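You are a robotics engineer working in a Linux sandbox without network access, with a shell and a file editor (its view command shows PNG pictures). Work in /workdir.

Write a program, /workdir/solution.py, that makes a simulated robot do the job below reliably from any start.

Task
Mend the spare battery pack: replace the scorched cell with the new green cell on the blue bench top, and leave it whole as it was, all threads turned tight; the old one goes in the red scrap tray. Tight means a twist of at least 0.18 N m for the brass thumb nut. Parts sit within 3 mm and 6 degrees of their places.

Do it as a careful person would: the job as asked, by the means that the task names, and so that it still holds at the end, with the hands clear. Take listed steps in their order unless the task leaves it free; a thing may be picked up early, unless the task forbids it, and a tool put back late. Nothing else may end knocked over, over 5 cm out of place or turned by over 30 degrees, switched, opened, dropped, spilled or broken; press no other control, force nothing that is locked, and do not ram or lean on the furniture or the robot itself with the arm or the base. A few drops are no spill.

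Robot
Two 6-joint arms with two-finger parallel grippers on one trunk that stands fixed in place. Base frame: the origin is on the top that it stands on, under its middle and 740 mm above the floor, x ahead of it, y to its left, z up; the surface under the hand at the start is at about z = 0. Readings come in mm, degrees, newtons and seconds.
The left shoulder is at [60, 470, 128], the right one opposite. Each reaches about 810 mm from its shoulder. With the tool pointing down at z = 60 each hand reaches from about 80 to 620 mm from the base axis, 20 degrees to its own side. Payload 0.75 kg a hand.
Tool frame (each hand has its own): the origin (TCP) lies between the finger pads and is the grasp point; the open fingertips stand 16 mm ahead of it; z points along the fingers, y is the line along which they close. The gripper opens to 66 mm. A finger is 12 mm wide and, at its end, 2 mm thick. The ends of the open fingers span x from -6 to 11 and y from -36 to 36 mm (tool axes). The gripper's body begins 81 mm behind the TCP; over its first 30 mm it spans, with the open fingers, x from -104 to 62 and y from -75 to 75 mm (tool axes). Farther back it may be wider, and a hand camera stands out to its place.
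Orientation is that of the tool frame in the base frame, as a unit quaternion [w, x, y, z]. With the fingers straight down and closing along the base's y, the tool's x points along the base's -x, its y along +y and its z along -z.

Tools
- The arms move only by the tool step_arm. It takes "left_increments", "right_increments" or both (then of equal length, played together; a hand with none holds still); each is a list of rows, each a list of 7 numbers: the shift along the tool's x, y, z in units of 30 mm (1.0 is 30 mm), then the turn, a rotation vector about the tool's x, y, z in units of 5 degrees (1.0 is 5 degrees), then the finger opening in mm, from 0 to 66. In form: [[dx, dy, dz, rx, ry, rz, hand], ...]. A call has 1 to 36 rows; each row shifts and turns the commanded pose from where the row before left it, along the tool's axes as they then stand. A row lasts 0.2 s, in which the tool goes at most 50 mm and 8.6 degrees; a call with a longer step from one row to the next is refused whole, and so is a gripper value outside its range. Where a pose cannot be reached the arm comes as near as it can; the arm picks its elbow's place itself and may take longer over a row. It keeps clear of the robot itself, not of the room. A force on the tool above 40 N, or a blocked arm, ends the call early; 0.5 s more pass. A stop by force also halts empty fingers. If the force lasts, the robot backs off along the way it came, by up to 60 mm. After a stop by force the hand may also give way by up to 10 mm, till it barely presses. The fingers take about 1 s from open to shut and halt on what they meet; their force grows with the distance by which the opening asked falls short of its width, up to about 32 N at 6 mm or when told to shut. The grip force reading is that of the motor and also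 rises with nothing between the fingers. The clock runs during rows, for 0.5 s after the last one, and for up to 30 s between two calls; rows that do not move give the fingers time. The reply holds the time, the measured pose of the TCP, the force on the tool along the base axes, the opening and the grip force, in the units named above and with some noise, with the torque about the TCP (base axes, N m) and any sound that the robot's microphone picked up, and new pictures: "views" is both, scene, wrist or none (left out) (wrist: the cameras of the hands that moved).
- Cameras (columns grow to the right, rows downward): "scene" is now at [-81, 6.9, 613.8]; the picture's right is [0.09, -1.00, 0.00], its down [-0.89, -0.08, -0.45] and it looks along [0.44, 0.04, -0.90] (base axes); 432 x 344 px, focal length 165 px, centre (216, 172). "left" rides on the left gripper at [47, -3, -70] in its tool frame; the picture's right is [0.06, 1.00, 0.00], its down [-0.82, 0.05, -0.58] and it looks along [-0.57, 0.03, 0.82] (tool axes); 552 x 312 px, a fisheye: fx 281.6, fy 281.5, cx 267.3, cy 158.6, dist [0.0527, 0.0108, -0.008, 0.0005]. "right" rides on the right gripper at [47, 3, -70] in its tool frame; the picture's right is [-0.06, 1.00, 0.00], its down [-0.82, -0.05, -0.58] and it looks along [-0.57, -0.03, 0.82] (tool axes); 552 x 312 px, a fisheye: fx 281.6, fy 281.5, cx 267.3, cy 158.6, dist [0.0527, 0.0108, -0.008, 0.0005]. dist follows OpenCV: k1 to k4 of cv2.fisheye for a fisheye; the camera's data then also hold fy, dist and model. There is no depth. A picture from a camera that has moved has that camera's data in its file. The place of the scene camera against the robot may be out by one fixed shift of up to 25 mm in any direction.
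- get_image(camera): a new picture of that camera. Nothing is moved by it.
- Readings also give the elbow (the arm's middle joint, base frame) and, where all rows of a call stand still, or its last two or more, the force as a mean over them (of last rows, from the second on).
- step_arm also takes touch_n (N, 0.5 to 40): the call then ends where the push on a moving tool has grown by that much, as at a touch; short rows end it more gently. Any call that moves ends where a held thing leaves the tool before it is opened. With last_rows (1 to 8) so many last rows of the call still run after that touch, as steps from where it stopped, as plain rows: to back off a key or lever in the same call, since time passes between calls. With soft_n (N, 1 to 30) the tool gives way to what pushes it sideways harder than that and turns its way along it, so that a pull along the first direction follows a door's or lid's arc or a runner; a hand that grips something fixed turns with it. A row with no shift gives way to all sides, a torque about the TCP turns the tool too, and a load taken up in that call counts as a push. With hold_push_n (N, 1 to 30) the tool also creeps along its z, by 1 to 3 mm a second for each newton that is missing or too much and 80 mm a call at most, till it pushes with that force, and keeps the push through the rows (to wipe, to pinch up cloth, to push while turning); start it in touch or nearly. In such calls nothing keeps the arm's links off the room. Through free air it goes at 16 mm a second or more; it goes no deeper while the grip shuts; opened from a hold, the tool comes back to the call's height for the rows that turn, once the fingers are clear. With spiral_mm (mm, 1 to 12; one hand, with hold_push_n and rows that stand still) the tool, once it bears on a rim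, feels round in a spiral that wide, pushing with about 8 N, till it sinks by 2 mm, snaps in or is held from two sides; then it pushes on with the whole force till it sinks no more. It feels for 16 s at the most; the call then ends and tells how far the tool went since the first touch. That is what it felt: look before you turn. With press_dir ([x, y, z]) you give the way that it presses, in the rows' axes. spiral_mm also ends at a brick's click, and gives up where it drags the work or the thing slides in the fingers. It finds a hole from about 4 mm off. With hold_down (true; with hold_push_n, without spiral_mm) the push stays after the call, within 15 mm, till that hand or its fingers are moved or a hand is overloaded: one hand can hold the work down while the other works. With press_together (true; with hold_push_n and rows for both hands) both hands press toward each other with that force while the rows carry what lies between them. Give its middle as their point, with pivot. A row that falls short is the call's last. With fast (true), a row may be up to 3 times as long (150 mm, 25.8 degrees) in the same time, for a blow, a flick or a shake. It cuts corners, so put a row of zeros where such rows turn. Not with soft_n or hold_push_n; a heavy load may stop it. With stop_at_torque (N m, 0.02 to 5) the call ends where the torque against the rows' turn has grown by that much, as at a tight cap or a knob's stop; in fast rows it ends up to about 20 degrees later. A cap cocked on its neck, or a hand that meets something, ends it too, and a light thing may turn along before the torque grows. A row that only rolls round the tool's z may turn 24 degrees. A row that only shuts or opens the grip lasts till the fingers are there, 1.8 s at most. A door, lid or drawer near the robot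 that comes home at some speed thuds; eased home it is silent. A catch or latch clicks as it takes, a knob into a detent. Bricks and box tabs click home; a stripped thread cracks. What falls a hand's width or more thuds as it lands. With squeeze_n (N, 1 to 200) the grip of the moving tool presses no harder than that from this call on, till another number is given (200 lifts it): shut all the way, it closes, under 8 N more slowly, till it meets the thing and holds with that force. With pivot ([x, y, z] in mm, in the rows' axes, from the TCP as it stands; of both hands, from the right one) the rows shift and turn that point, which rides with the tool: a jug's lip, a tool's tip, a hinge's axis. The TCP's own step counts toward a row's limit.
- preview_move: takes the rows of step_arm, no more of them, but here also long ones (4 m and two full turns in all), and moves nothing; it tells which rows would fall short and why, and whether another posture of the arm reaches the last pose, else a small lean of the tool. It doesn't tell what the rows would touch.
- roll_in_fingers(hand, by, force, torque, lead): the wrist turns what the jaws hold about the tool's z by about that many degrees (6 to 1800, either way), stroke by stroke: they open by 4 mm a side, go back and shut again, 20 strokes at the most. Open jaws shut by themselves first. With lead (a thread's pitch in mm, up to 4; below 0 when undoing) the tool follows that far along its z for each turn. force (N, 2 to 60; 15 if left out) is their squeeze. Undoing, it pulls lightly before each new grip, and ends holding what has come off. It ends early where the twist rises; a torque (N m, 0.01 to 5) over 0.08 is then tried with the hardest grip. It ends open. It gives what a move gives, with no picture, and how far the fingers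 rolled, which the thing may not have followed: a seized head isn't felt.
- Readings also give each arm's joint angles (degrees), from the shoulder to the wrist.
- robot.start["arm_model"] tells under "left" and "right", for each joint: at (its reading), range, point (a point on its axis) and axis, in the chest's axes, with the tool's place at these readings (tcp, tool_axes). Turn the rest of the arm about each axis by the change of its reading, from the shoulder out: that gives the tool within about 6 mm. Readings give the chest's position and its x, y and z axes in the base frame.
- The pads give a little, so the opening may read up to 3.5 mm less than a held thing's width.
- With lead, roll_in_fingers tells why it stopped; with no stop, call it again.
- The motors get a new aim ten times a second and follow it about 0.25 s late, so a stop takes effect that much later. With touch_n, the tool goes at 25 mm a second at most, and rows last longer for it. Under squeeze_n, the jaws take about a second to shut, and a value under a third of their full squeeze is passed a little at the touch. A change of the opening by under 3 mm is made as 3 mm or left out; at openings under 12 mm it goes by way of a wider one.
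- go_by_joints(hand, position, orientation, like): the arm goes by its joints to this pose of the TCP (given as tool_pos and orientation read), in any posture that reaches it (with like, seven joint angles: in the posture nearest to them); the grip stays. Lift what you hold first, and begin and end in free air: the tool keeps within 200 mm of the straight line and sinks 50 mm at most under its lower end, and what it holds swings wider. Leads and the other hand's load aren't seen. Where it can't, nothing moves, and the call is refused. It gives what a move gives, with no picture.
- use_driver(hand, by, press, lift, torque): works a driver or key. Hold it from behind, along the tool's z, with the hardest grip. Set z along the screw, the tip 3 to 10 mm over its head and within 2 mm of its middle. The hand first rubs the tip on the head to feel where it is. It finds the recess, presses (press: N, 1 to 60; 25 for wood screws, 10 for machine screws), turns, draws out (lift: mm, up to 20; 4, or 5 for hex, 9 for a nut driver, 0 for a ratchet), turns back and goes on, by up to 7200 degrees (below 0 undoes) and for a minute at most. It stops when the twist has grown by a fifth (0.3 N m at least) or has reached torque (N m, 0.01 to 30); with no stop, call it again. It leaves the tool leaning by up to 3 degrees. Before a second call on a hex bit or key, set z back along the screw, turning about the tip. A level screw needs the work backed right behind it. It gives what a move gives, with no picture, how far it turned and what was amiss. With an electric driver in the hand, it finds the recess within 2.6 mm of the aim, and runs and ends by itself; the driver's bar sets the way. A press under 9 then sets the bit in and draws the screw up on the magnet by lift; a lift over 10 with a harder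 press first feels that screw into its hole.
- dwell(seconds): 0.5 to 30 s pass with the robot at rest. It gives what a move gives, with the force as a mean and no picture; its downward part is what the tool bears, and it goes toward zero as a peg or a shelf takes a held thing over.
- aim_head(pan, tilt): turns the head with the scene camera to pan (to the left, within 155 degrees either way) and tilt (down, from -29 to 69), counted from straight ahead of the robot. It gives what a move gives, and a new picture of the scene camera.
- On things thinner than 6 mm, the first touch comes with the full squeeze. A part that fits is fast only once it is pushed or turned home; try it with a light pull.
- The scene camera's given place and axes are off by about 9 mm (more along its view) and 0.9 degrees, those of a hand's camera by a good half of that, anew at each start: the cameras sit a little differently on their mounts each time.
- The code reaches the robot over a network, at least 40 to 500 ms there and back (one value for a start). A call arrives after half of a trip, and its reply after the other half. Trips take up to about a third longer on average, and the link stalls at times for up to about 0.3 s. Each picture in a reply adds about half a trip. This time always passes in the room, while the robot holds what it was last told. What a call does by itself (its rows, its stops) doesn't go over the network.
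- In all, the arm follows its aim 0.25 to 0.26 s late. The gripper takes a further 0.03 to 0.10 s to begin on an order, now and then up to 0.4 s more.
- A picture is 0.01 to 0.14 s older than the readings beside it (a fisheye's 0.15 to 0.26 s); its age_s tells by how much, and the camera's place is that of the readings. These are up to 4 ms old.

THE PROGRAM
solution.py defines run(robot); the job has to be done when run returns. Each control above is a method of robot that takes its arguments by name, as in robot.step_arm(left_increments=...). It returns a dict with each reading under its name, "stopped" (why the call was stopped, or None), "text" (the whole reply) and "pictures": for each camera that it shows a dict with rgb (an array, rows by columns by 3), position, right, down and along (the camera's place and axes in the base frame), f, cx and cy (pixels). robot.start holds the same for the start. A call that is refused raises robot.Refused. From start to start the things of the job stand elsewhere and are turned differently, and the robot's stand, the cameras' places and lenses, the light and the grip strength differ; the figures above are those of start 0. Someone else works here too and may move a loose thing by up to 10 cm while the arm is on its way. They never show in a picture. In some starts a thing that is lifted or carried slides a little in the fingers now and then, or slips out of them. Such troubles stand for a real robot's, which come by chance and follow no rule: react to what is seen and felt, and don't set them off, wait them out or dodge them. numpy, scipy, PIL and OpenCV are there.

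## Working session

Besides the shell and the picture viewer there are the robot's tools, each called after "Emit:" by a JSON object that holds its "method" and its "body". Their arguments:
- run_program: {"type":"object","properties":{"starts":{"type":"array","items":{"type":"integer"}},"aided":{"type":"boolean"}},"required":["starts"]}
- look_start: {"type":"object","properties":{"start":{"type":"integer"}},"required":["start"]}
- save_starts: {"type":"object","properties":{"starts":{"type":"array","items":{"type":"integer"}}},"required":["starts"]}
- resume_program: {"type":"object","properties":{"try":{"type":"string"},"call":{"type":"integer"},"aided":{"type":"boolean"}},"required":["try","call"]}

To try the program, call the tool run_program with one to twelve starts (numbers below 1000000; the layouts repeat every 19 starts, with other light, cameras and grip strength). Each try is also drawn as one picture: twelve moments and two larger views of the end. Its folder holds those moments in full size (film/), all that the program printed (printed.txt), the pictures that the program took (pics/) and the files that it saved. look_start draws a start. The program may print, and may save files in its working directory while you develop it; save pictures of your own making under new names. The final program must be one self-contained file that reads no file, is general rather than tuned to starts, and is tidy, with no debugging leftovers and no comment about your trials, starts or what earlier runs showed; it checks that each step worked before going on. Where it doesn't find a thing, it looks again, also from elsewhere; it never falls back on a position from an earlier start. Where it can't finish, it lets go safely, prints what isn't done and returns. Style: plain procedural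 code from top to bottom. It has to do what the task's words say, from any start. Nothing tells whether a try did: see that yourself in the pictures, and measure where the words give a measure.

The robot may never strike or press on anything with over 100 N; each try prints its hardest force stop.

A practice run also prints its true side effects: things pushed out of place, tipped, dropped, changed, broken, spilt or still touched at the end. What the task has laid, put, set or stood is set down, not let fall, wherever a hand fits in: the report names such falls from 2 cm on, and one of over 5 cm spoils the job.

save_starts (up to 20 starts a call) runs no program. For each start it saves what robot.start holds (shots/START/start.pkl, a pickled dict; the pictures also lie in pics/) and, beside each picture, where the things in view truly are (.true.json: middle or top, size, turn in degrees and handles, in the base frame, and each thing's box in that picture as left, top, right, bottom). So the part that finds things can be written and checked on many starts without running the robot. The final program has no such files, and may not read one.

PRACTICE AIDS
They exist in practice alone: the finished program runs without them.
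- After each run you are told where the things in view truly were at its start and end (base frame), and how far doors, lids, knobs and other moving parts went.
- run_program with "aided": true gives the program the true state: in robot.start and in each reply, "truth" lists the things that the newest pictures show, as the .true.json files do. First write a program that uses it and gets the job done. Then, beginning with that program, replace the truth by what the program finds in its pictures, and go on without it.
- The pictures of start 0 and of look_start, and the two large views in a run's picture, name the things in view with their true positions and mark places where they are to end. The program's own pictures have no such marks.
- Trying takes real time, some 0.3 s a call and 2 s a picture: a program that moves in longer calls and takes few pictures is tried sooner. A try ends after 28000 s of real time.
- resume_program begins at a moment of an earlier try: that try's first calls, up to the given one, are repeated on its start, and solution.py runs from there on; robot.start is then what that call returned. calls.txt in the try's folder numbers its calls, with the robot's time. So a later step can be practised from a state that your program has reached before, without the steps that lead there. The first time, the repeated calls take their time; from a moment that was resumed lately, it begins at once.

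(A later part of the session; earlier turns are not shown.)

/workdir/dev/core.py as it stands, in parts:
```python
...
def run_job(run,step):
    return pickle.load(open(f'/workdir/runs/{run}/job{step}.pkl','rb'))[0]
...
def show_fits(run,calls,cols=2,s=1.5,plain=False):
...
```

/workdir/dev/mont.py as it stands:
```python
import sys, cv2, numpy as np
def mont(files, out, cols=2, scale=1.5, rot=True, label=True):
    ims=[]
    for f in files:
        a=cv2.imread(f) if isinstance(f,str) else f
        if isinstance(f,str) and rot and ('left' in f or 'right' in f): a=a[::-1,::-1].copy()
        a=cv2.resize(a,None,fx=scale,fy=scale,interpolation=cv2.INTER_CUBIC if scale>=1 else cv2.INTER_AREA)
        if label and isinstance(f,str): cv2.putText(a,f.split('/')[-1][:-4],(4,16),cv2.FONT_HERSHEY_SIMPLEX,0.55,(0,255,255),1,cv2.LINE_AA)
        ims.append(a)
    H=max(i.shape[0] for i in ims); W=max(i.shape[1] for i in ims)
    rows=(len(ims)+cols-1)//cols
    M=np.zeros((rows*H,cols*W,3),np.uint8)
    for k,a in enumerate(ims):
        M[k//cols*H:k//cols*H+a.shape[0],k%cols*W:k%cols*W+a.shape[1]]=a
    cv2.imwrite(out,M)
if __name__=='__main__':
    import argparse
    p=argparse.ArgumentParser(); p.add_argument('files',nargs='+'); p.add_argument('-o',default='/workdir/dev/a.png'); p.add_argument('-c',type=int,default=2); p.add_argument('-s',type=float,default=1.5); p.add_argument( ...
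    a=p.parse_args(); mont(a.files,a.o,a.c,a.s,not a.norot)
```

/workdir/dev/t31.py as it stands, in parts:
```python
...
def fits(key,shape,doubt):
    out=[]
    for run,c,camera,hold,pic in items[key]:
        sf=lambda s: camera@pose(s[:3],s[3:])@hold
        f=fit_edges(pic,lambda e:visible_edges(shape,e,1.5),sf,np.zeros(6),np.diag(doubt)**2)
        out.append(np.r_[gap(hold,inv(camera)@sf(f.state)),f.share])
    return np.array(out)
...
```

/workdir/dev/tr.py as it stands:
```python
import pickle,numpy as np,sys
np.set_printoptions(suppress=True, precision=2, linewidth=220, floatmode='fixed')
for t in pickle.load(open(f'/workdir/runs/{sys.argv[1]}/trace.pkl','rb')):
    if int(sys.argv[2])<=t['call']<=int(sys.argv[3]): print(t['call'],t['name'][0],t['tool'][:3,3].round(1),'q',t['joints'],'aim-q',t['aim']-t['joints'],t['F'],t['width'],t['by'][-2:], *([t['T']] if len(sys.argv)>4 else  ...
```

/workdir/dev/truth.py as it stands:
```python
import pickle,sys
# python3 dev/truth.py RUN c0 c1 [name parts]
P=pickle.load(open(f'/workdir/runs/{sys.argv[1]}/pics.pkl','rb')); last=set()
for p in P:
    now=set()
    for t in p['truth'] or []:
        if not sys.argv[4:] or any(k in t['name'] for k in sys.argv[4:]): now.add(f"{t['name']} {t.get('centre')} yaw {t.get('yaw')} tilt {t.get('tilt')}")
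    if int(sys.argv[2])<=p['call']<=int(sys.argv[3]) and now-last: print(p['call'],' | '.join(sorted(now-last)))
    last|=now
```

```bash
cd /workdir && python3 dev/tr.py 022_start31 378 383; python3 dev/tr.py 022_start28 313 317;python3 dev/tr.py 022_start28 328 334; python3 - <<'EOF'
exec(open('/workdir/dev/core.py').read())
for run,c in (('022_start31',382),('022_start28',316),('022_start28',330),('022_start28',339),('022_start28',348),('022_start19',None)):
    T=pickle.load(open(f'/workdir/runs/{run}/trace.pkl','rb'))
    if c: print(run,c,[t['tool'][:3] for t in T if t['call']==c][0].round(2).T.tolist())
show_fits('022_start31',[378,380],2,1.4); a=cv2.imread('/workdir/dev/a.png')
show_fits('022_start28',[314,350],2,1.4); b=cv2.imread('/workdir/dev/a.png')
cv2.imwrite('/workdir/dev/a.png',np.vstack([a,b]))
EOF
```

```text
378 r [ 80.90 -78.00 107.60] q [ 86.50  -4.92 125.53  -0.83  29.92  83.98] aim-q [ 0.11 -0.12 -0.25 -0.02  0.11  0.24] [1.2, 0.0, 3.4] 56.2 ['look', 'play']
379 r [ 79.40 -78.50  64.50] q [ 86.17   0.14 129.64   3.89  20.83  78.70] aim-q [-0.15 -0.10 -0.15 -0.20  0.04  0.15] [0.2, 0.9, 1.1] 56.2 ['follow', 'play']
380 r [ 79.80 -78.80  64.10] q [ 86.11   0.14 129.74   3.98  20.72  78.69] aim-q [-0.09 -0.11 -0.25 -0.29  0.14  0.16] [0.0, -0.2, 2.2] 56.2 ['look', 'play']
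381 r [ 80.30 -78.70  47.60] q [ 86.25   2.57 130.60   4.02  17.80  78.73] aim-q [ 0.08 -0.13  0.16  0.91 -0.58 -0.97] [-0.6, 0.2, 2.1] 56.2 ['glide', 'hop']
382 r [ 79.20 -78.30  35.20] q [ 86.23   4.39 131.67   7.48  14.53  74.80] aim-q [-0.03  0.63  0.07 -0.14 -0.80  0.46] [-0.7, -13.6, 22.7] 56.5 ['glide', 'hop']
383 r [ 79.10 -78.10  74.60] q [ 86.14  -1.13 128.73   3.49  23.05  79.10] aim-q [ 0.09 -1.38 -0.75 -0.63  0.03  0.51] [-0.1, 0.0, -3.7] 56.2 ['follow', 'play']
313 r [ 84.10 -81.40  62.00] q [ 85.89  -0.15 129.68   6.22  19.15  78.12] aim-q [ 0.01 -0.17 -0.72 -0.38 -0.09  0.40] [-0.7, -3.5, -0.6] 56.5 ['settle', 'hop']
314 r [ 84.00 -81.20  62.10] q [ 85.90  -0.13 129.63   6.29  19.18  78.10] aim-q [ 0.01 -0.19 -0.67 -0.45 -0.11  0.42] [-0.4, -3.6, 0.0] 56.5 ['look', 'play']
315 r [ 84.20 -81.90  45.00] q [ 85.70   2.21 130.99   8.89  15.57  75.28] aim-q [-0.18 -0.05 -0.06 -0.03 -0.34 -0.05] [0.4, 0.4, 2.2] 56.5 ['glide', 'hop']
316 r [ 84.70 -81.80  35.40] q [ 85.48   3.58 131.96  12.00  12.78  71.81] aim-q [-0.10  1.22  0.01 -0.21 -1.13  0.27] [-0.5, -20.9, 34.1] 57.0 ['glide', 'hop']
317 r [ 84.60 -81.20  76.60] q [ 85.18  -2.20 128.98   8.81  21.39  74.92] aim-q [ 0.30 -1.16 -0.74 -1.72 -0.02  2.01] [0.5, 0.9, -4.1] 56.5 ['follow', 'play']
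328 r [ 85.50 -80.00  61.00] q [ 86.07   5.58 117.68   1.72  40.18  82.41] aim-q [-0.10 -0.19 -0.06  0.52 -0.07 -0.42] [0.1, 0.6, 2.4] 56.5 ['look', 'play']
329 r [ 84.80 -80.50  44.90] q [ 86.11   7.39 118.92   2.04  37.29  82.13] aim-q [-0.26 -0.15 -0.05  0.43 -0.33 -0.36] [0.3, 0.4, 1.7] 56.5 ['glide', 'hop']
330 r [ 84.90 -80.10  29.50] q [ 86.12   9.30 119.93   2.21  34.31  82.00] aim-q [-0.25 -0.12 -0.01  0.48 -0.32 -0.49] [1.0, -1.3, 9.5] 56.5 ['glide', 'hop']
331 r [ 85.10 -83.60  27.20] q [ 85.88   9.34 120.29   2.71  34.59  81.12] aim-q [-0.01 -0.16 -0.38 -0.02 -0.61  0.39] [-0.5, -6.0, 9.9] 35.2 ['set_opening', 'play']
332 r [ 85.00 -79.10  29.70] q [ 85.91   9.33 119.88   2.91  34.10  81.22] aim-q [-0.03 -0.15  0.04 -0.21 -0.12  0.29] [0.1, 1.5, 3.5] 55.8 ['set_opening', 'play']
333 r [ 84.70 -78.40  75.70] q [ 85.79   4.22 116.24   2.72  42.81  81.32] aim-q [ 0.12 -1.37 -0.69 -0.57  0.02  0.80] [-0.6, 1.2, -3.4] 56.2 ['follow', 'play']
334 r [ 86.60 -79.00 107.80] q [ 85.72   1.40 112.87   1.80  49.27  82.29] aim-q [ 0.37 -1.54 -0.70 -0.23  0.10  0.54] [-0.1, 0.6, -2.0] 56.2 ['follow', 'play']
022_start31 382 [[-1.0, -0.01, 0.01], [-0.01, 0.86, 0.51], [-0.01, 0.51, -0.86], [79.22, -78.33, 35.23]]
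022_start28 316 [[-1.0, 0.0, 0.01], [0.01, 0.86, 0.51], [-0.01, 0.51, -0.86], [84.72, -81.85, 35.44]]
022_start28 330 [[-1.0, 0.0, 0.01], [0.01, 0.97, 0.26], [-0.01, 0.26, -0.97], [84.87, -80.1, 29.46]]
022_start28 339 [[-1.0, 0.01, 0.02], [0.01, 0.97, 0.26], [-0.01, 0.26, -0.97], [85.58, -80.55, 31.38]]
022_start28 348 [[-1.0, 0.0, 0.02], [0.01, 0.97, 0.26], [-0.02, 0.26, -0.97], [84.58, -81.15, 32.87]]
```

View /workdir/dev/a.png

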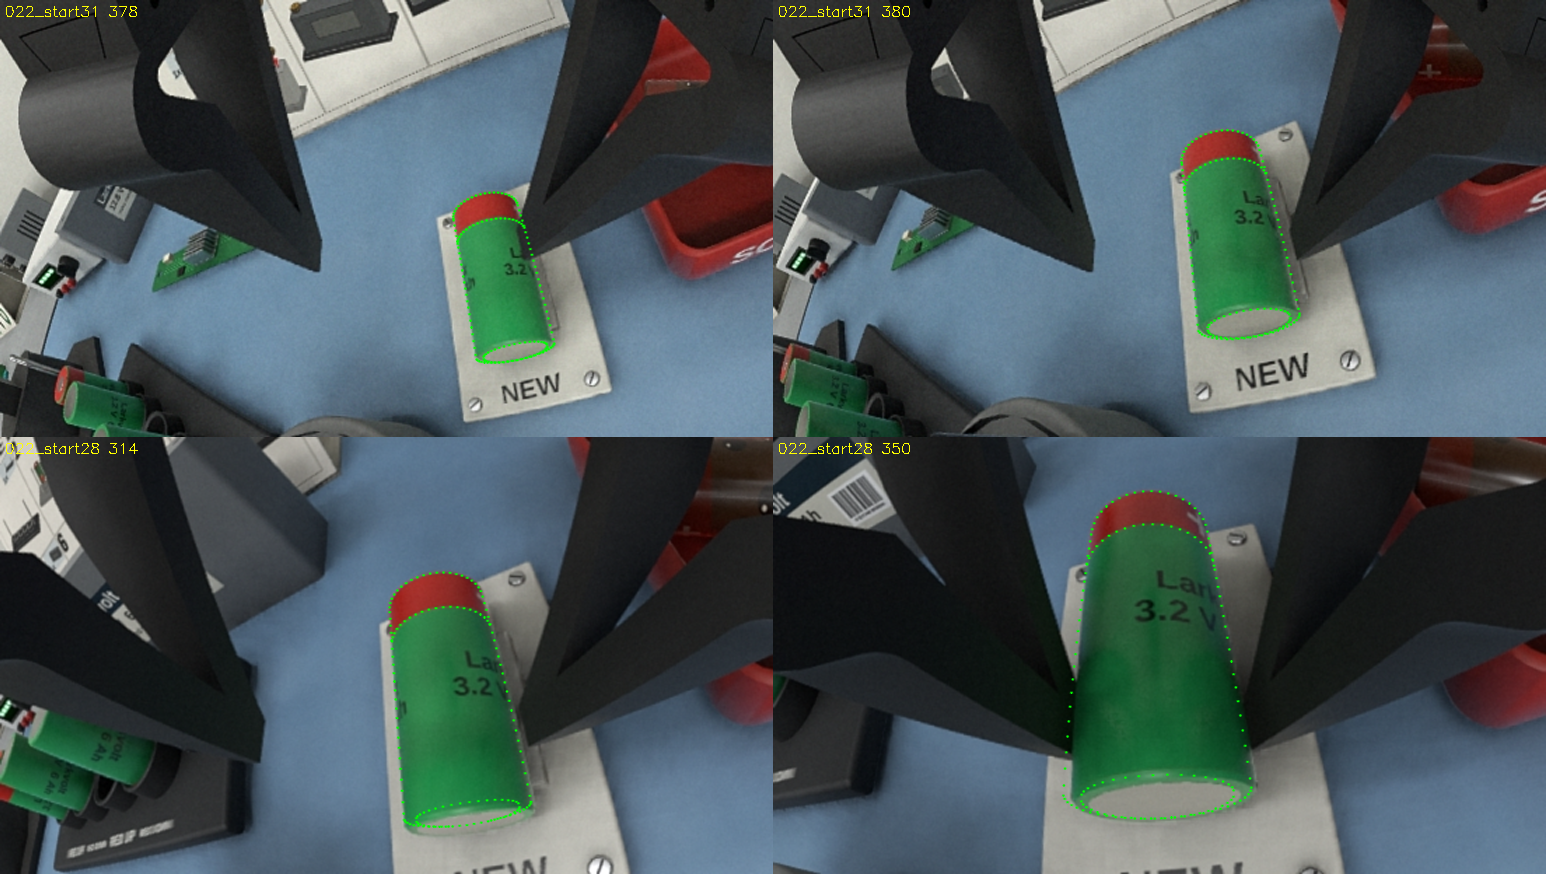

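```bash
cd /workdir && python3 dev/tr.py 022_start35 560 620 | cut -c1-110 | awk 'NR%3==1'; python3 - <<'EOF'
exec(open('/workdir/dev/core.py').read())
job=run_job('022_start35',13); print(job.left.limits.T, job.left.points)
T=pickle.load(open(f'/workdir/runs/022_start35/trace.pkl','rb'))
for c in (565,580,594,606,612,613,614,615): print(c,[t['tool'][:3] for t in T if t['call']==c][0].round(2).T.tolist())
EOF
awk '/^== 13/,/^== 14/' runs/022_start35/log.txt | grep -v REFUSED | sed 's/  */ /g; s/ e \[.*//' | cut -c1-150 | sed -n '18,34p'; python3 dev/truth.py 022_start35 400 620 nut
```

```text
560 l [-95.30 260.80 240.00] q [129.74  -2.13  94.72  -6.10 115.79 -46.64] aim-q [ 0.08 -0.31  0.15  0.02 -0.2
563 l [-60.30 350.00  86.90] q [134.13 -30.11 146.30  -0.27  66.19  -6.30] aim-q [-0.13  0.63  0.21  0.15 -1.3
566 l [-60.20 347.30  49.70] q [133.21 -24.56 150.88   0.04  55.88  -7.00] aim-q [ 0.10  2.46  0.77 -0.06 -3.4
569 l [-61.00 342.80  49.30] q [132.51 -23.67 150.31  -0.10  55.51  -7.60] aim-q [ 1.11  1.94  1.35  0.00 -3.3
572 l [-61.90 345.80  47.00] q [133.40 -23.38 150.64  -0.10  55.20  -6.81] aim-q [ 0.32  1.79  1.16  0.06 -3.1
575 l [-61.50 346.40  46.50] q [133.45 -23.39 150.79  -0.13  55.11  -6.78] aim-q [ 0.36  2.06  1.26  0.04 -3.3
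578 l [-61.40 346.70  46.30] q [133.46 -23.40 150.84  -0.09  55.12  -6.72] aim-q [ 0.38  2.06  1.21 -0.01 -3.3
581 l [-63.40 343.20  86.80] q [133.12 -28.67 145.38  -0.07  65.40  -7.29] aim-q [ 0.32 -1.22 -0.42 -0.05  0.7
584 l [-63.50 345.20  48.90] q [133.57 -24.11 150.74  -0.04  54.85  -7.13] aim-q [-0.17  1.61  1.00  0.09 -2.3
587 l [-63.40 344.60  46.70] q [133.38 -23.70 150.96   0.01  54.19  -7.29] aim-q [ 0.27  1.50  1.08 -0.21 -1.9
590 l [-63.00 344.80  45.70] q [133.32 -23.53 151.07  -0.00  54.02  -7.31] aim-q [ 0.48  1.43  1.07 -0.26 -1.9
593 l [-62.80 345.00  45.20] q [133.33 -23.45 151.13   0.01  53.94  -7.31] aim-q [ 0.58  1.35  1.01 -0.30 -1.8
596 l [-62.60 343.60  91.20] q [132.71 -29.93 145.28   0.20  66.06  -8.12] aim-q [ 0.70 -0.16  1.02 -0.07 -1.0
599 l [-63.00 340.30  47.80] q [132.14 -23.58 150.61   0.19  53.98  -8.82] aim-q [ 1.26  1.26  1.32 -0.05 -2.0
602 l [-63.20 343.90  43.60] q [133.00 -23.29 151.40   0.20  53.08  -8.01] aim-q [ 0.80  1.38  0.93 -0.15 -1.5
605 l [-62.60 344.50  43.10] q [133.03 -23.28 151.52   0.18  53.07  -7.93] aim-q [ 0.78  1.37  0.81 -0.14 -1.5
608 l [-62.40 343.80  85.30] q [132.80 -29.46 146.24   0.14  64.46   7.30] aim-q [ 0.19 -0.89  0.23  0.07  0.4
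611 l [-61.60 346.00  39.90] q [133.20 -23.18 152.23   0.12  52.17   7.81] aim-q [-0.43  0.22 -0.17  0.31 -0.0
614 l [-60.50 346.00  20.50] q [132.99 -19.20 154.14   0.07  46.61   7.58] aim-q [-0.08  0.33 -0.02  0.25 -0.4
617 l [-59.90 345.70  51.80] q [132.51 -24.90 150.62   0.30  56.23   6.99] aim-q [ 0.12 -0.46 -0.46  0.02 -0.4
620 l [224.70 -12.20 173.70] q [ 70.29  32.21  53.45  -0.42  96.33 -15.50] aim-q [ 0.12  0.05 -1.65  0.10  0.6
[[-175. -104.    2. -175. -105. -175.]
 [ 175.   70.  178.  175.  126.  175.]] [[ 59.9 469.9  80.1]
 [ 59.9 469.9 128.1]
 [ 92.6 451.  431.7]
 [264.5 351.6 454.7]
 [350.5 301.8 466.2]
 [349.4 302.7 361.4]]
565 [[0.71, 0.71, 0.01], [0.71, -0.71, -0.0], [0.01, 0.01, -1.0], [-59.95, 348.71, 51.05]]
580 [[0.7, 0.71, 0.01], [0.71, -0.7, -0.0], [0.01, 0.01, -1.0], [-61.37, 346.7, 46.28]]
594 [[0.71, 0.71, -0.01], [0.71, -0.71, -0.0], [-0.01, -0.0, -1.0], [-63.62, 343.53, 37.3]]
606 [[0.71, 0.71, -0.01], [0.71, -0.71, -0.01], [-0.01, -0.0, -1.0], [-62.52, 344.69, 42.82]]
612 [[0.49, 0.87, -0.01], [0.87, -0.49, -0.01], [-0.01, -0.0, -1.0], [-61.52, 346.12, 39.63]]
613 [[0.49, 0.87, -0.0], [0.87, -0.49, -0.01], [-0.01, -0.0, -1.0], [-61.07, 345.62, 29.7]]
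614 [[0.49, 0.87, -0.0], [0.87, -0.49, -0.01], [-0.01, -0.0, -1.0], [-60.52, 345.96, 20.49]]
615 [[0.49, 0.87, 0.0], [0.87, -0.49, -0.01], [-0.01, 0.01, -1.0], [-60.34, 346.28, 19.5]]
 [594] l settle glide [-1.21 -1.94 19.46 -0.11 0.03 -0.28] F [0.3, -0.5, 2.4]
 [597] l nut [-61.5 346.8 -2.8] -119.7 d [-0.73 -0.48 -0.65 0.04 0.04 -0.01] 0.78/1.00/42 0.78/1.00/42 0.00/1.00/0
 [604] l settle 6 [-0.25 -1.13 4.66 -0.33 0.37 -0.52] F [0.3, -0.6, 1.2]
 [605] l nut [-59.9 348.1 -2.8] -119.6 d [ 1.05 0.7 0.61 -0.06 0.16 0.04] 0.71/1.00/34 0.71/1.00/34 0.00/1.00/0
 [606] TEXT left hand out of reach, approached as far as the arm can: row 2 (row 2: the arm would meet the robot's body; short by 4.0 mm and 0.0 degre
 [606] l settle glide [-0.26 -0.88 24.93 -0.03 -0.04 -0.52] F [0.0, -0.6, 0.6]
 [609] l nut [-60.5 347.6 -2. ] -119.6 d [ 0.22 0.25 0.14 0.06 -0.04 -0.03] 0.85/1.00/49 0.85/1.00/49 0.00/1.00/0
 [611] l settle 1 [-0.1 0.58 -0.19 -0.29 0.08 0.01] F [-0.3, 0.8, 1.7]
 [612] l nut [-59.5 348.6 -0.9] -119.7 d [ 0.96 0.93 1.04 0.05 -0.21 -0.04] 0.84/1.00/46 0.84/1.00/46 0.00/1.00/0
 [614] l settle glide [ 0.56 0.14 0.81 -0.06 -0.04 0.04] F [0.3, -0.8, 2.7]
 [614] l settle 0 [ 0.56 0.14 0.81 -0.06 -0.04 0.04] F [0.3, -0.8, 2.7]
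 [616] l hold nut w 24.3 [ 0.02 0.45 -0.56 0.07 0.21 0.01] 0.96/1.00/59
 [618] l hold nut w 24.3 [-0.02 0.03 -0.01 -0. -0.06 0. ] 0.96/1.00/60
 [622] l hold nut w 24.3 [-0.13 -0.04 0.27 -0.02 -0.07 -0. ] 0.93/1.00/57
 [622] l pack [202.8 100.1 -0. ] -80.3 d [-0.02 -0.04 0. 0. -0. -0.03] 0.90/1.00/58t 0.90/1.00/58 0.89/1.00/58
 [624] l hold nut w 24.3 [ 0.04 -0.03 -0.06 -0.06 0.07 -0. ] 0.93/1.00/57
 [627] l settle 3 [ 0.37 0.08 -0.55 -0.04 0.29 0.16] F [1.8, -5.4, -0.5]
460 brass thumb nut [-45.0, 199.0, 37.0] yaw -171.0 tilt 0
463 brass thumb nut [197.0, 168.0, 160.0] yaw -131.0 tilt 0
465 brass thumb nut [185.0, 192.0, 151.0] yaw -131.0 tilt 0
507 brass thumb nut [185.0, 193.0, 124.0] yaw -75.0 tilt 0
556 brass thumb nut [-66.0, 347.0, 8.0] yaw -163.0 tilt 0 | brass thumb nut [185.0, 193.0, 124.0] yaw -154.0 tilt 0
616 brass thumb nut [-65.0, 347.0, 8.0] yaw -163.0 tilt 1
618 brass thumb nut [-65.0, 346.0, 41.0] yaw -163.0 tilt 0
```

```bash
cd /workdir && python3 - <<'EOF'
exec(open('/workdir/dev/core.py').read())
show_fits('022_start25',[259,273,275,280],2,1.3); a=cv2.imread('/workdir/dev/a.png')
show_fits('022_start35',[258,280],2,1.3); b=cv2.imread('/workdir/dev/a.png')
cv2.imwrite('/workdir/dev/a.png',np.vstack([a,b]))
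EOF
awk '/^== 7/,/^== 8/' runs/022_start25/log.txt | sed 's/  */ /g; s/ e \[.*//; s/np.float64//g; s/array//g' | cut -c1-170 | grep -v settle; python3 dev/truth.py 022_start25 250 335 scorched
```

```text
== 7 scrap the old cell call 237 t 546.7 cpu 99
 [237] in tray [-18.51 446.27 57.45]
 [242] l pack [223.8 258. -0.1] 68.6 d [ 0.42 -0.02 0. -0.01 0.03 0.03] 0.88/0.88/308t 0.88/0.88/313 0.88/0.88/311
 [244] l pack [223.9 258.1 -0.1] 68.5 d [ 0.1 0.07 0. -0.01 0.01 -0.03] 0.89/0.89/283t 0.90/0.89/289 0.90/0.89/288
 [248] l hold old cell w 31.0 [-0.65 0.35 -0.03 0.05 -0.33 0.02] 0.55/0.48/38 0.55/0.48/38 0.55/0.48/38
 [250] l hold old cell w 31.0 [ 0.35 -0.07 -0.27 0.1 -0.02 0. ] 0.92/0.48/111
 [255] l hold old cell w 31.0 [-0.15 -0. 0.02 0.18 -0.04 0.01] 0.80/0.58/87
 [257] r old cell [200.4 5.3 171.1] 90.3 d [ 1.05 0.33 -1.72 -0.49 0.2 -0.2 ] 0.75/0.47/65 0.74/0.47/65 0.41/0.64/19
 [259] r NO old cell 0.60/0.31/44
 [260] l hold old cell w 31.0 [ 0.02 0. -0.08 0.03 -0.04 0. ] 0.83/0.54/94
 [262] r old cell [199.9 2.2 172.3] 90.4 d [ 1.3 -3.13 1.32 -1.06 0.17 -0.17] 0.66/0.50/53 0.67/0.50/53 0.44/0.51/21
 [265] r NO old cell 0.60/0.32/44
 [266] l hold old cell w 31.0 [-0.04 0. 0.03 0. -0.01 0. ] 0.85/0.54/97
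 [268] r old cell [199.7 5.3 169.3] 90.5 d [ 1.32 -0.56 -0.4 -0.6 0.15 -0.15] 0.75/0.29/65 0.57/0.62/35 0.55/0.62/34
 [270] r NO old cell 0.57/0.31/42
 [271] l hold old cell w 31.0 [-0. 0.01 0.08 -0.04 0.06 -0. ] 0.86/0.55/98
 [273] r old cell [199.6 15.6 167.2] 90.6 d [ 1.21 9.68 -1.86 1.03 0.37 -0.37] 0.77/0.83/67 0.72/0.54/59 0.72/0.54/59
 [275] r old cell [199.4 5.4 168. ] 90.5 d [-0.56 -9.48 1.15 1.16 -0.11 0.08] 0.70/0.32/56
 [276] l hold old cell w 31.0 [-0.02 0.01 0.05 -0.05 0.02 -0. ] 0.86/0.52/99
 [278] r old cell [199.5 5.8 167.5] 90.6 d [ 1.27 -0.19 -0.84 -0.79 0.12 -0.11] 0.75/0.47/66 0.67/0.67/51 0.42/0.70/20
 [280] r NO old cell 0.58/0.29/43
 [280] ! AGAIN the right hand does not get hold of the old cell
 [281] spot old cell [340. 440.] -135.0 52.81503385960492 39
 [284] l hold old cell w 31.0 [-0.21 0.05 0.54 -0.13 0.28 -0. ] 0.99/0.30/124
 [286] STOP left stopped (left hand): the held thing left the tool; the commanded pose is now the measured one [1.9, 0.5, 2.2]
 [286] ! AGAIN the old cell slipped out of the left hand
 [294] below [(334, ([344., 443., -6.]), (1.0)), (124, ([346., 443., 34.]), (1.0)), (111, ([302., 341., 21.]), (0.04)), (102, ([299., 352., 65.]), (-0.02)), (285, ([346.,
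 [294] in tray [113.59 647.03 39.16]
 [298] l old cell [341.8 443.8 -4.4] 104.9 d [-2.59 1.24 2.02 -0.12 -0.12 -0.06] 0.80/0.64/70 0.80/0.59/70 0.37/0.33/14
 [301] l old cell [342.9 443.6 -1.8] 105.0 d [-0.11 -0.21 1.26 0.08 0.28 0.05] 0.83/0.58/78 0.83/0.56/78 0.30/0.29/10
 [305] l hold old cell w 31.0 [ 0.07 0.3 -0.56 -0.14 0.19 0.01] 0.85/0.36/93
 [307] l hold old cell w 31.0 [-0.02 0.14 -0.25 -0.17 -0.23 -0. ] 0.98/0.39/124
 [311] l hold old cell w 31.0 [ 0.18 0.12 -0.06 -0.12 0.15 -0. ] 0.83/0.60/95
 [313] r old cell [199.2 9.7 164.6] 90.6 d [ 1.47 -0.07 -0.5 -0.48 -0.51 0.5 ] 0.77/0.35/68 0.53/0.45/31 0.48/0.61/25
 [315] r old cell [199.4 7.8 165.8] 90.5 d [-0. -1.81 1.33 2.49 0.05 -0.02] 0.67/0.22/52
 [321] r hold old cell w 29.3 [-0.83 -0.52 -0.4 0.03 0.29 0.1 ] 0.86/0.06/103
 [325] r hold old cell w 29.3 [ 0.09 -0.15 -0.33 0. 0.3 -0.11] 0.88/0.88/111
 [325] r scrap tray [ 240.7 -206.6 -5.9] 0.6 d [-1.48 0.04 1.84 -0.08 -0.01 -0.46] 0.83/0.61/59 0.79/0.80/55 0.77/0.58/51
 [327] r hold old cell w 29.3 [ 0.19 -0.65 -0.39 0.02 0.17 -0.44] 0.77/0.43/84
 [335] r scrap tray [ 237.9 -203.9 -4.4] 0.6 d [-2.71 2.38 0.6 0.21 -0.57 -0.1 ] 0.90/0.51/106 0.90/0.51/105 0.66/0.33/55
 [335] r old cell [ 227.7 -234.5 19.1] 90.3 d [ 1.43 -0.38 1.26 -0.12 0.07 -0.07] 0.78/0.20/69 0.46/0.76/17 0.31/0.89/11
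 [335] in tray [ 6.97 -0.52 23.91]
== 8 fit the new cell call 335 t 745.8 cpu 147
250 scorched cell [219.0, 239.0, 183.0] yaw -111.0 tilt 0
255 scorched cell [200.0, 29.0, 198.0] yaw 0.0 tilt 45
257 scorched cell [200.0, 29.0, 197.0] yaw 0.0 tilt 45
259 scorched cell [199.0, 29.0, 196.0] yaw 0.0 tilt 45
265 scorched cell [199.0, 29.0, 195.0] yaw 0.0 tilt 45
270 scorched cell [199.0, 30.0, 194.0] yaw 0.0 tilt 45
280 scorched cell [199.0, 30.0, 193.0] yaw 0.0 tilt 45
284 scorched cell [342.0, 439.0, 64.0] yaw 135.0 tilt 0
290 scorched cell [346.0, 442.0, 35.0] yaw 135.0 tilt 0
307 scorched cell [345.0, 442.0, 64.0] yaw 135.0 tilt 0
311 scorched cell [198.0, 34.0, 191.0] yaw 0.0 tilt 44
313 scorched cell [198.0, 33.0, 191.0] yaw 0.0 tilt 44
315 scorched cell [198.0, 33.0, 192.0] yaw 0.0 tilt 44
321 scorched cell [200.0, 32.0, 191.0] yaw 1.0 tilt 44
325 scorched cell [242.0, -206.0, 94.0] yaw -30.0 tilt 93
327 scorched cell [242.0, -205.0, 44.0] yaw -30.0 tilt 92
335 scorched cell [245.0, -202.0, 20.0] yaw -30.0 tilt 90
```

View /workdir/dev/a.png

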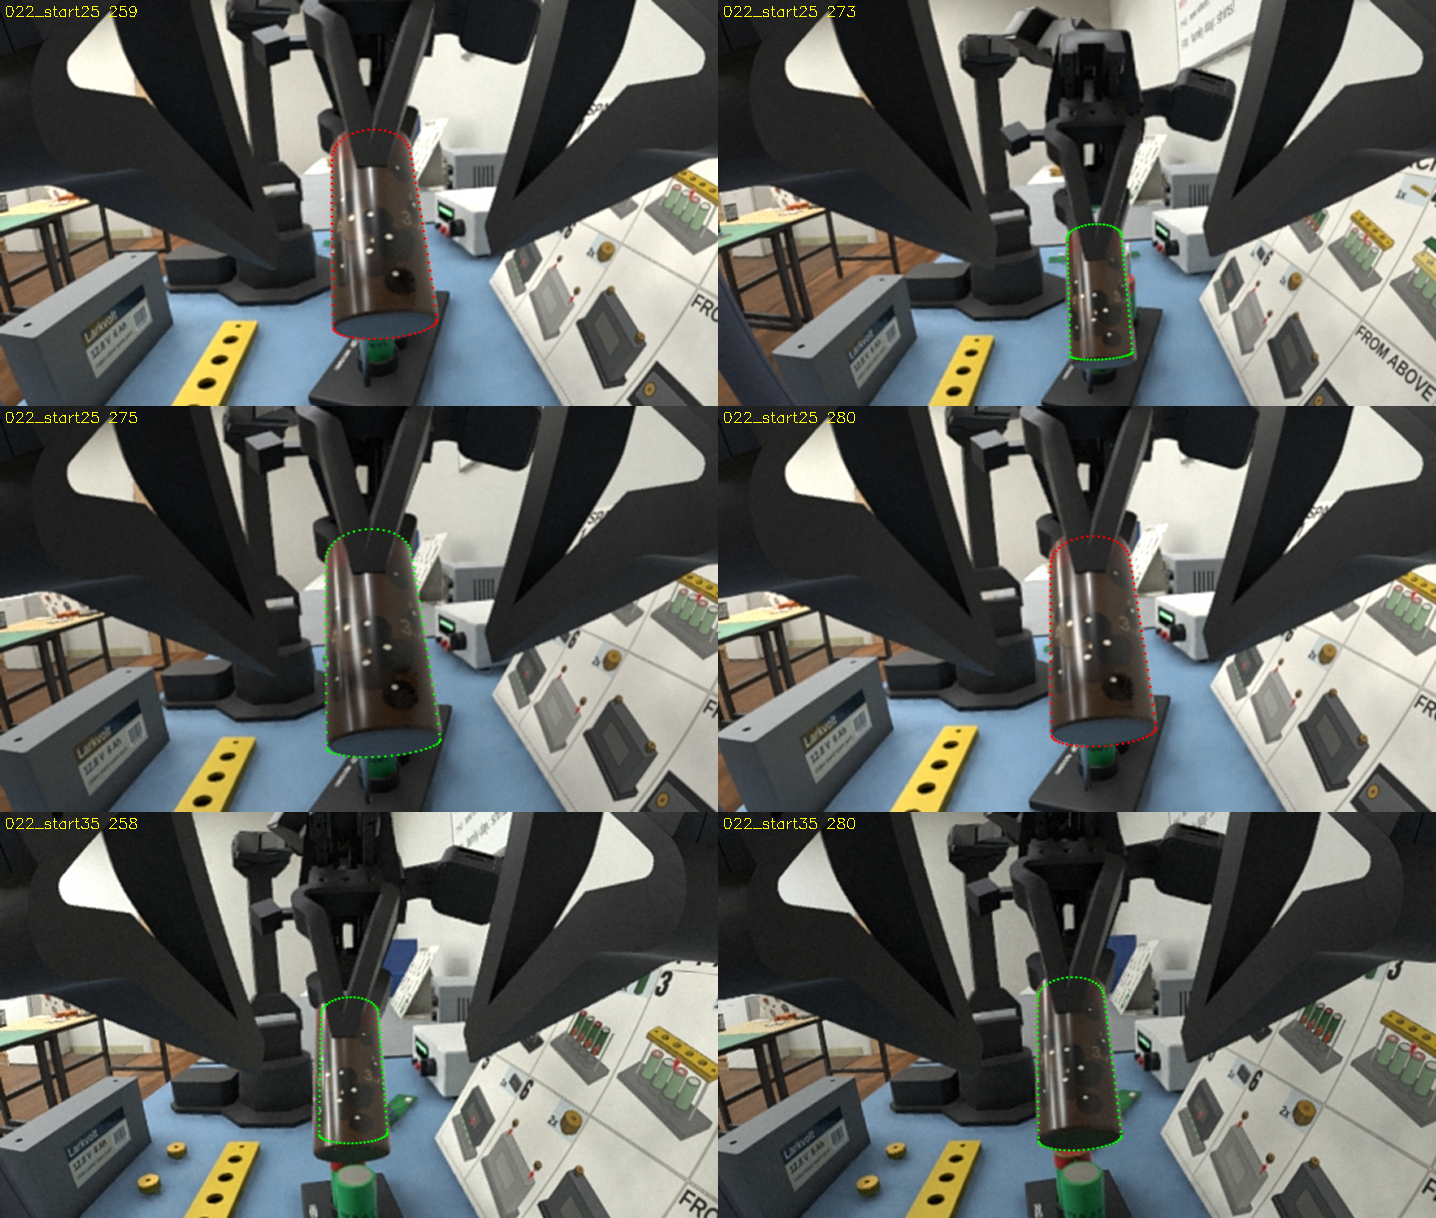

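```bash
cd /workdir && for a in "022_start23 84 91" "022_start34 144 151" "022_start37 160 167" "022_start25 281 287"; do echo $a; python3 - $a <<'EOF'
import pickle,numpy as np,sys
for t in pickle.load(open(f'/workdir/runs/{sys.argv[1]}/trace.pkl','rb')):
    if int(sys.argv[2])<=t['call']<=int(sys.argv[3]): print('  ',t['call'],t['t'],t['tool'][:3,3].round(1),t['width'],t['by'][-4:])
EOF
done; grep -l "left the tool" runs/02[01]*/log.txt; python3 dev/truth.py 022_start37 150 200 nut;  python3 dev/truth.py 022_start34 140 170 nut
```

```text
022_start23 84 91
   84 243.6 [151.1 160.5 141.2] 24.5 ['pick', 'close_on', 'set_opening', 'play']
   85 244.5 [151.1 160.5 141.2] 24.5 ['pick', 'look_past_load', 'look', 'play']
   86 246.1 [150.9 160.9 167.3] 24.5 ['shift', 'travel', 'follow', 'play']
   87 247.0 [150.8 161.  167.6] 24.5 ['pick', 'look_past_load', 'look', 'play']
   88 248.7 [150.5 161.5 174.4] 24.5 ['shift', 'travel', 'follow', 'play']
   89 251.7 [318.3 311.6 174.9] 24.5 ['move_over', 'travel', 'follow', 'play']
   90 253.6 [323.1 309.3  50.8] 0.0 ['move_over', 'travel', 'follow', 'play']
   91 255.3 [322.8 309.5  50.7] 65.9 ['take_stock', 'find_lost', 'set_opening', 'play']
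022_start34 144 151
   144 423.9 [172.5  91.  141.2] 24.3 ['pick', 'close_on', 'set_opening', 'play']
   145 424.9 [172.5  91.  141.2] 24.3 ['pick', 'look_past_load', 'look', 'play']
   146 426.7 [171.7  92.2 166.2] 24.3 ['shift', 'travel', 'follow', 'play']
   147 427.6 [172.   92.3 167. ] 24.3 ['pick', 'look_past_load', 'look', 'play']
   148 429.3 [171.5  92.9 173.7] 24.3 ['shift', 'travel', 'follow', 'play']
   149 434.2 [291.5 520.9 173.9] 24.3 ['move_over', 'travel', 'follow', 'play']
   150 436.3 [294.  520.7  49.7] 0.0 ['move_over', 'travel', 'follow', 'play']
   151 438.0 [293.8 520.8  49.2] 65.7 ['take_stock', 'find_lost', 'set_opening', 'play']
022_start37 160 167
   160 436.0 [208.9 207.4 165. ] 56.1 ['pick', 'approach', 'look', 'play']
   161 439.9 [207.9 208.2 153.8] 56.1 ['pick', 'approach', 'glide', 'hop']
   162 441.1 [208.  208.6 142.4] 56.1 ['pick', 'approach', 'glide', 'hop']
   163 442.6 [208.7 208.9 140.9] 24.9 ['pick', 'close_on', 'set_opening', 'play']
   164 443.8 [208.6 208.8 140.9] 24.9 ['pick', 'look_past_load', 'look', 'play']
   165 445.7 [208.1 209.6 165.3] 26.2 ['shift', 'travel', 'follow', 'play']
   166 446.5 [208.3 209.2 166.2] 0.0 ['pick', 'look_past_load', 'look', 'play']
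   167 448.6 [208.9 208.9 166.3] 65.8 ['take_stock', 'find_lost', 'set_opening', 'play']
022_start25 281 287
   281 619.4 [ 287.7 -438.9  306.7] 58.1 ['move_over', 'travel', 'follow', 'play']
   282 627.3 [334.7 440.8 204.5] 31.0 ['move_over', 'travel', 'follow', 'play']
   283 629.0 [337.7 440.8  94. ] 31.0 ['move_over', 'travel', 'follow', 'play']
   284 629.8 [337.5 440.9  93.1] 31.0 ['set_down', 'look_past_load', 'look', 'play']
   285 630.8 [337.9 441.3  86.1] 31.4 ['park', 'set_down', 'glide', 'hop']
   286 631.5 [339.4 442.4  86.8] 0.0 ['park', 'set_down', 'glide', 'hop']
   287 633.1 [339.  441.   86.7] 66.0 ['take_stock', 'find_lost', 'set_opening', 'play']
runs/021_start18/log.txt
runs/021_start4/log.txt
152 brass thumb nut [206.0, 213.0, 130.0] yaw -176.0 tilt 0
166 brass thumb nut [206.0, 213.0, 130.0] yaw -164.0 tilt 0
145 brass thumb nut [173.0, 93.0, 130.0] yaw -157.0 tilt 0
147 brass thumb nut [172.0, 94.0, 156.0] yaw -157.0 tilt 0
153 brass thumb nut [291.0, 519.0, 8.0] yaw -61.0 tilt 0
```

```bash
cd /workdir && cat > dev/t49.py <<'EOF'
import glob,re,sys,numpy as np
n=0;u=0
for d in sorted(glob.glob('/workdir/runs/02[12]_start*')):
    step=0
    for l in open(d+'/log.txt'):
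        if l.startswith('=='): step=int(l.split()[1])
        if ' pack [' in l and step>0:
            l=re.sub(r' +',' ',l.rstrip()).split(' e [')[0]
            dd=[float(x) for x in l.split(' d [')[1].split(']')[0].split()]; fits=l.split(']')[-1].split(); n+=1
            if not fits[0].endswith('t'):
                u+=1
                if np.hypot(dd[0],dd[1])>2.8 or abs(dd[5])>1.2: print(d[-11:],step,l.split(']')[0],l.split(']')[1][:2],np.round([dd[0],dd[1],dd[5]],1),*fits)
print(n,u)
EOF
python3 dev/t49.py
```

```text
/021_start0 2  [98  l [-0.9 -5.2 -0.8] 0.88/1.00/152 0.87/1.00/152 0.87/1.00/150
/021_start0 12  [430  r [1.5 3.4 1. ] 0.85/1.00/112 0.89/1.00/125 0.89/1.00/124
021_start12 1  [42  l [-5.4 -2.   4.8] 0.83/0.91/198 0.83/0.91/194 0.46/0.85/53
021_start12 1  [126  l [-2.3 -1.2  1.4] 0.83/0.96/167 0.84/0.96/170 0.83/0.96/165
021_start12 2  [151  l [10.6 -2.4  0. ] 0.88/0.97/147 0.87/0.97/146 0.87/0.97/140
021_start12 3  [207  l [-4.7  3.   0. ] 0.79/0.96/125 0.81/0.96/133 0.78/0.96/122
021_start13 1  [42  l [-2.8 -2.  -0.8] 0.86/0.96/150 0.86/0.96/150 0.83/0.96/129t
021_start16 1  [42  l [-0.8 -5.1 -1.5] 0.86/0.97/150 0.86/0.97/149 0.86/0.97/146
021_start17 1  [42  l [-3.6 -4.1  0.2] 0.88/0.97/172 0.88/0.97/171 0.89/0.97/167
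021_start17 2  [99  r [ 3.4  4.  -0. ] 0.84/0.94/128 0.84/0.94/128 0.84/0.94/127
021_start17 3  [156  l [-2.6 -3.1  0.1] 0.91/1.00/165 0.91/1.00/167 0.91/1.00/165
021_start17 13  [529  r [2.6 3.2 0.2] 0.84/1.00/154 0.84/1.00/156 0.84/1.00/155
021_start18 1  [42  l [-3.8  0.4 -0.6] 0.84/0.89/112 0.84/0.89/110 0.84/0.90/103
/021_start4 1  [42  l [ 2.5 -0.8  1.3] 0.80/0.98/105 0.80/0.98/104 0.80/0.98/100
/021_start9 1  [42  l [ 4.   0.8 -0.7] 0.85/0.95/117 0.85/0.95/115 0.84/0.95/112
022_start19 2  [101  l [-0.8 -4.5 -1.1] 0.88/0.99/162 0.89/0.99/165 0.88/0.99/164
022_start19 12  [450  r [2.1 5.  1.3] 0.91/0.92/185 0.90/0.92/182 0.90/0.92/170
022_start19 13  [537  l [-2.  -4.7 -1. ] 0.88/0.95/162 0.88/0.95/161 0.38/0.70/44
022_start28 1  [44  l [ 4.8  0.7 -0.7] 0.80/0.96/103 0.80/0.96/102 0.80/0.96/101
022_start28 11  [467  l [-3.6  1.6  2. ] 0.81/0.79/85 0.69/0.74/73t 0.74/0.76/81
022_start28 12  [613  l [-1.1 -3.9  0.2] 0.50/0.89/66 0.51/0.89/67 0.50/0.89/65
022_start31 2  [192  l [ 4.  -2.6 -0.2] 0.88/0.95/103 0.89/0.95/104 0.88/0.96/104
022_start32 1  [42  l [-2.6 -2.8 -0.9] 0.88/0.96/173 0.88/0.96/173 0.88/0.96/168
022_start35 1  [42  l [ 4.8 -4.2 -0.9] 0.83/0.98/139 0.82/0.98/135 0.83/0.98/135
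022_start35 12  [481  l [-4.5 -0.3 -3.3] 0.59/0.92/43 0.58/0.92/43 0.45/0.92/30
022_start35 12  [507  l [4.7 1.  3.3] 0.70/0.88/217 0.70/0.88/221 0.70/0.88/219
022_start36 1  [42  l [-3.7 -4.3  0.2] 0.87/0.97/166 0.87/0.97/166 0.87/0.97/160
022_start36 2  [105  r [3.  4.  0.1] 0.87/0.93/123 0.87/0.93/123 0.87/0.93/123
022_start36 3  [165  l [-2.6 -3.8  0.1] 0.94/0.92/135 0.94/0.92/135 0.94/0.92/135
022_start36 13  [572  r [2.5 3.  0. ] 0.89/0.85/174 0.93/0.92/192 0.89/0.85/175
022_start37 1  [42  l [ 5.1 -1.  -1.4] 0.84/0.94/123 0.84/0.94/122 0.84/0.94/118
022_start37 13  [605  l [-11.5   8.1  -8.7] 0.56/0.90/68 0.52/0.98/54t 0.53/0.89/62
022_start37 13  [636  l [10.9 -7.6  8.6] 0.54/0.74/142 0.53/0.74/139 0.53/0.74/132
756 347
```

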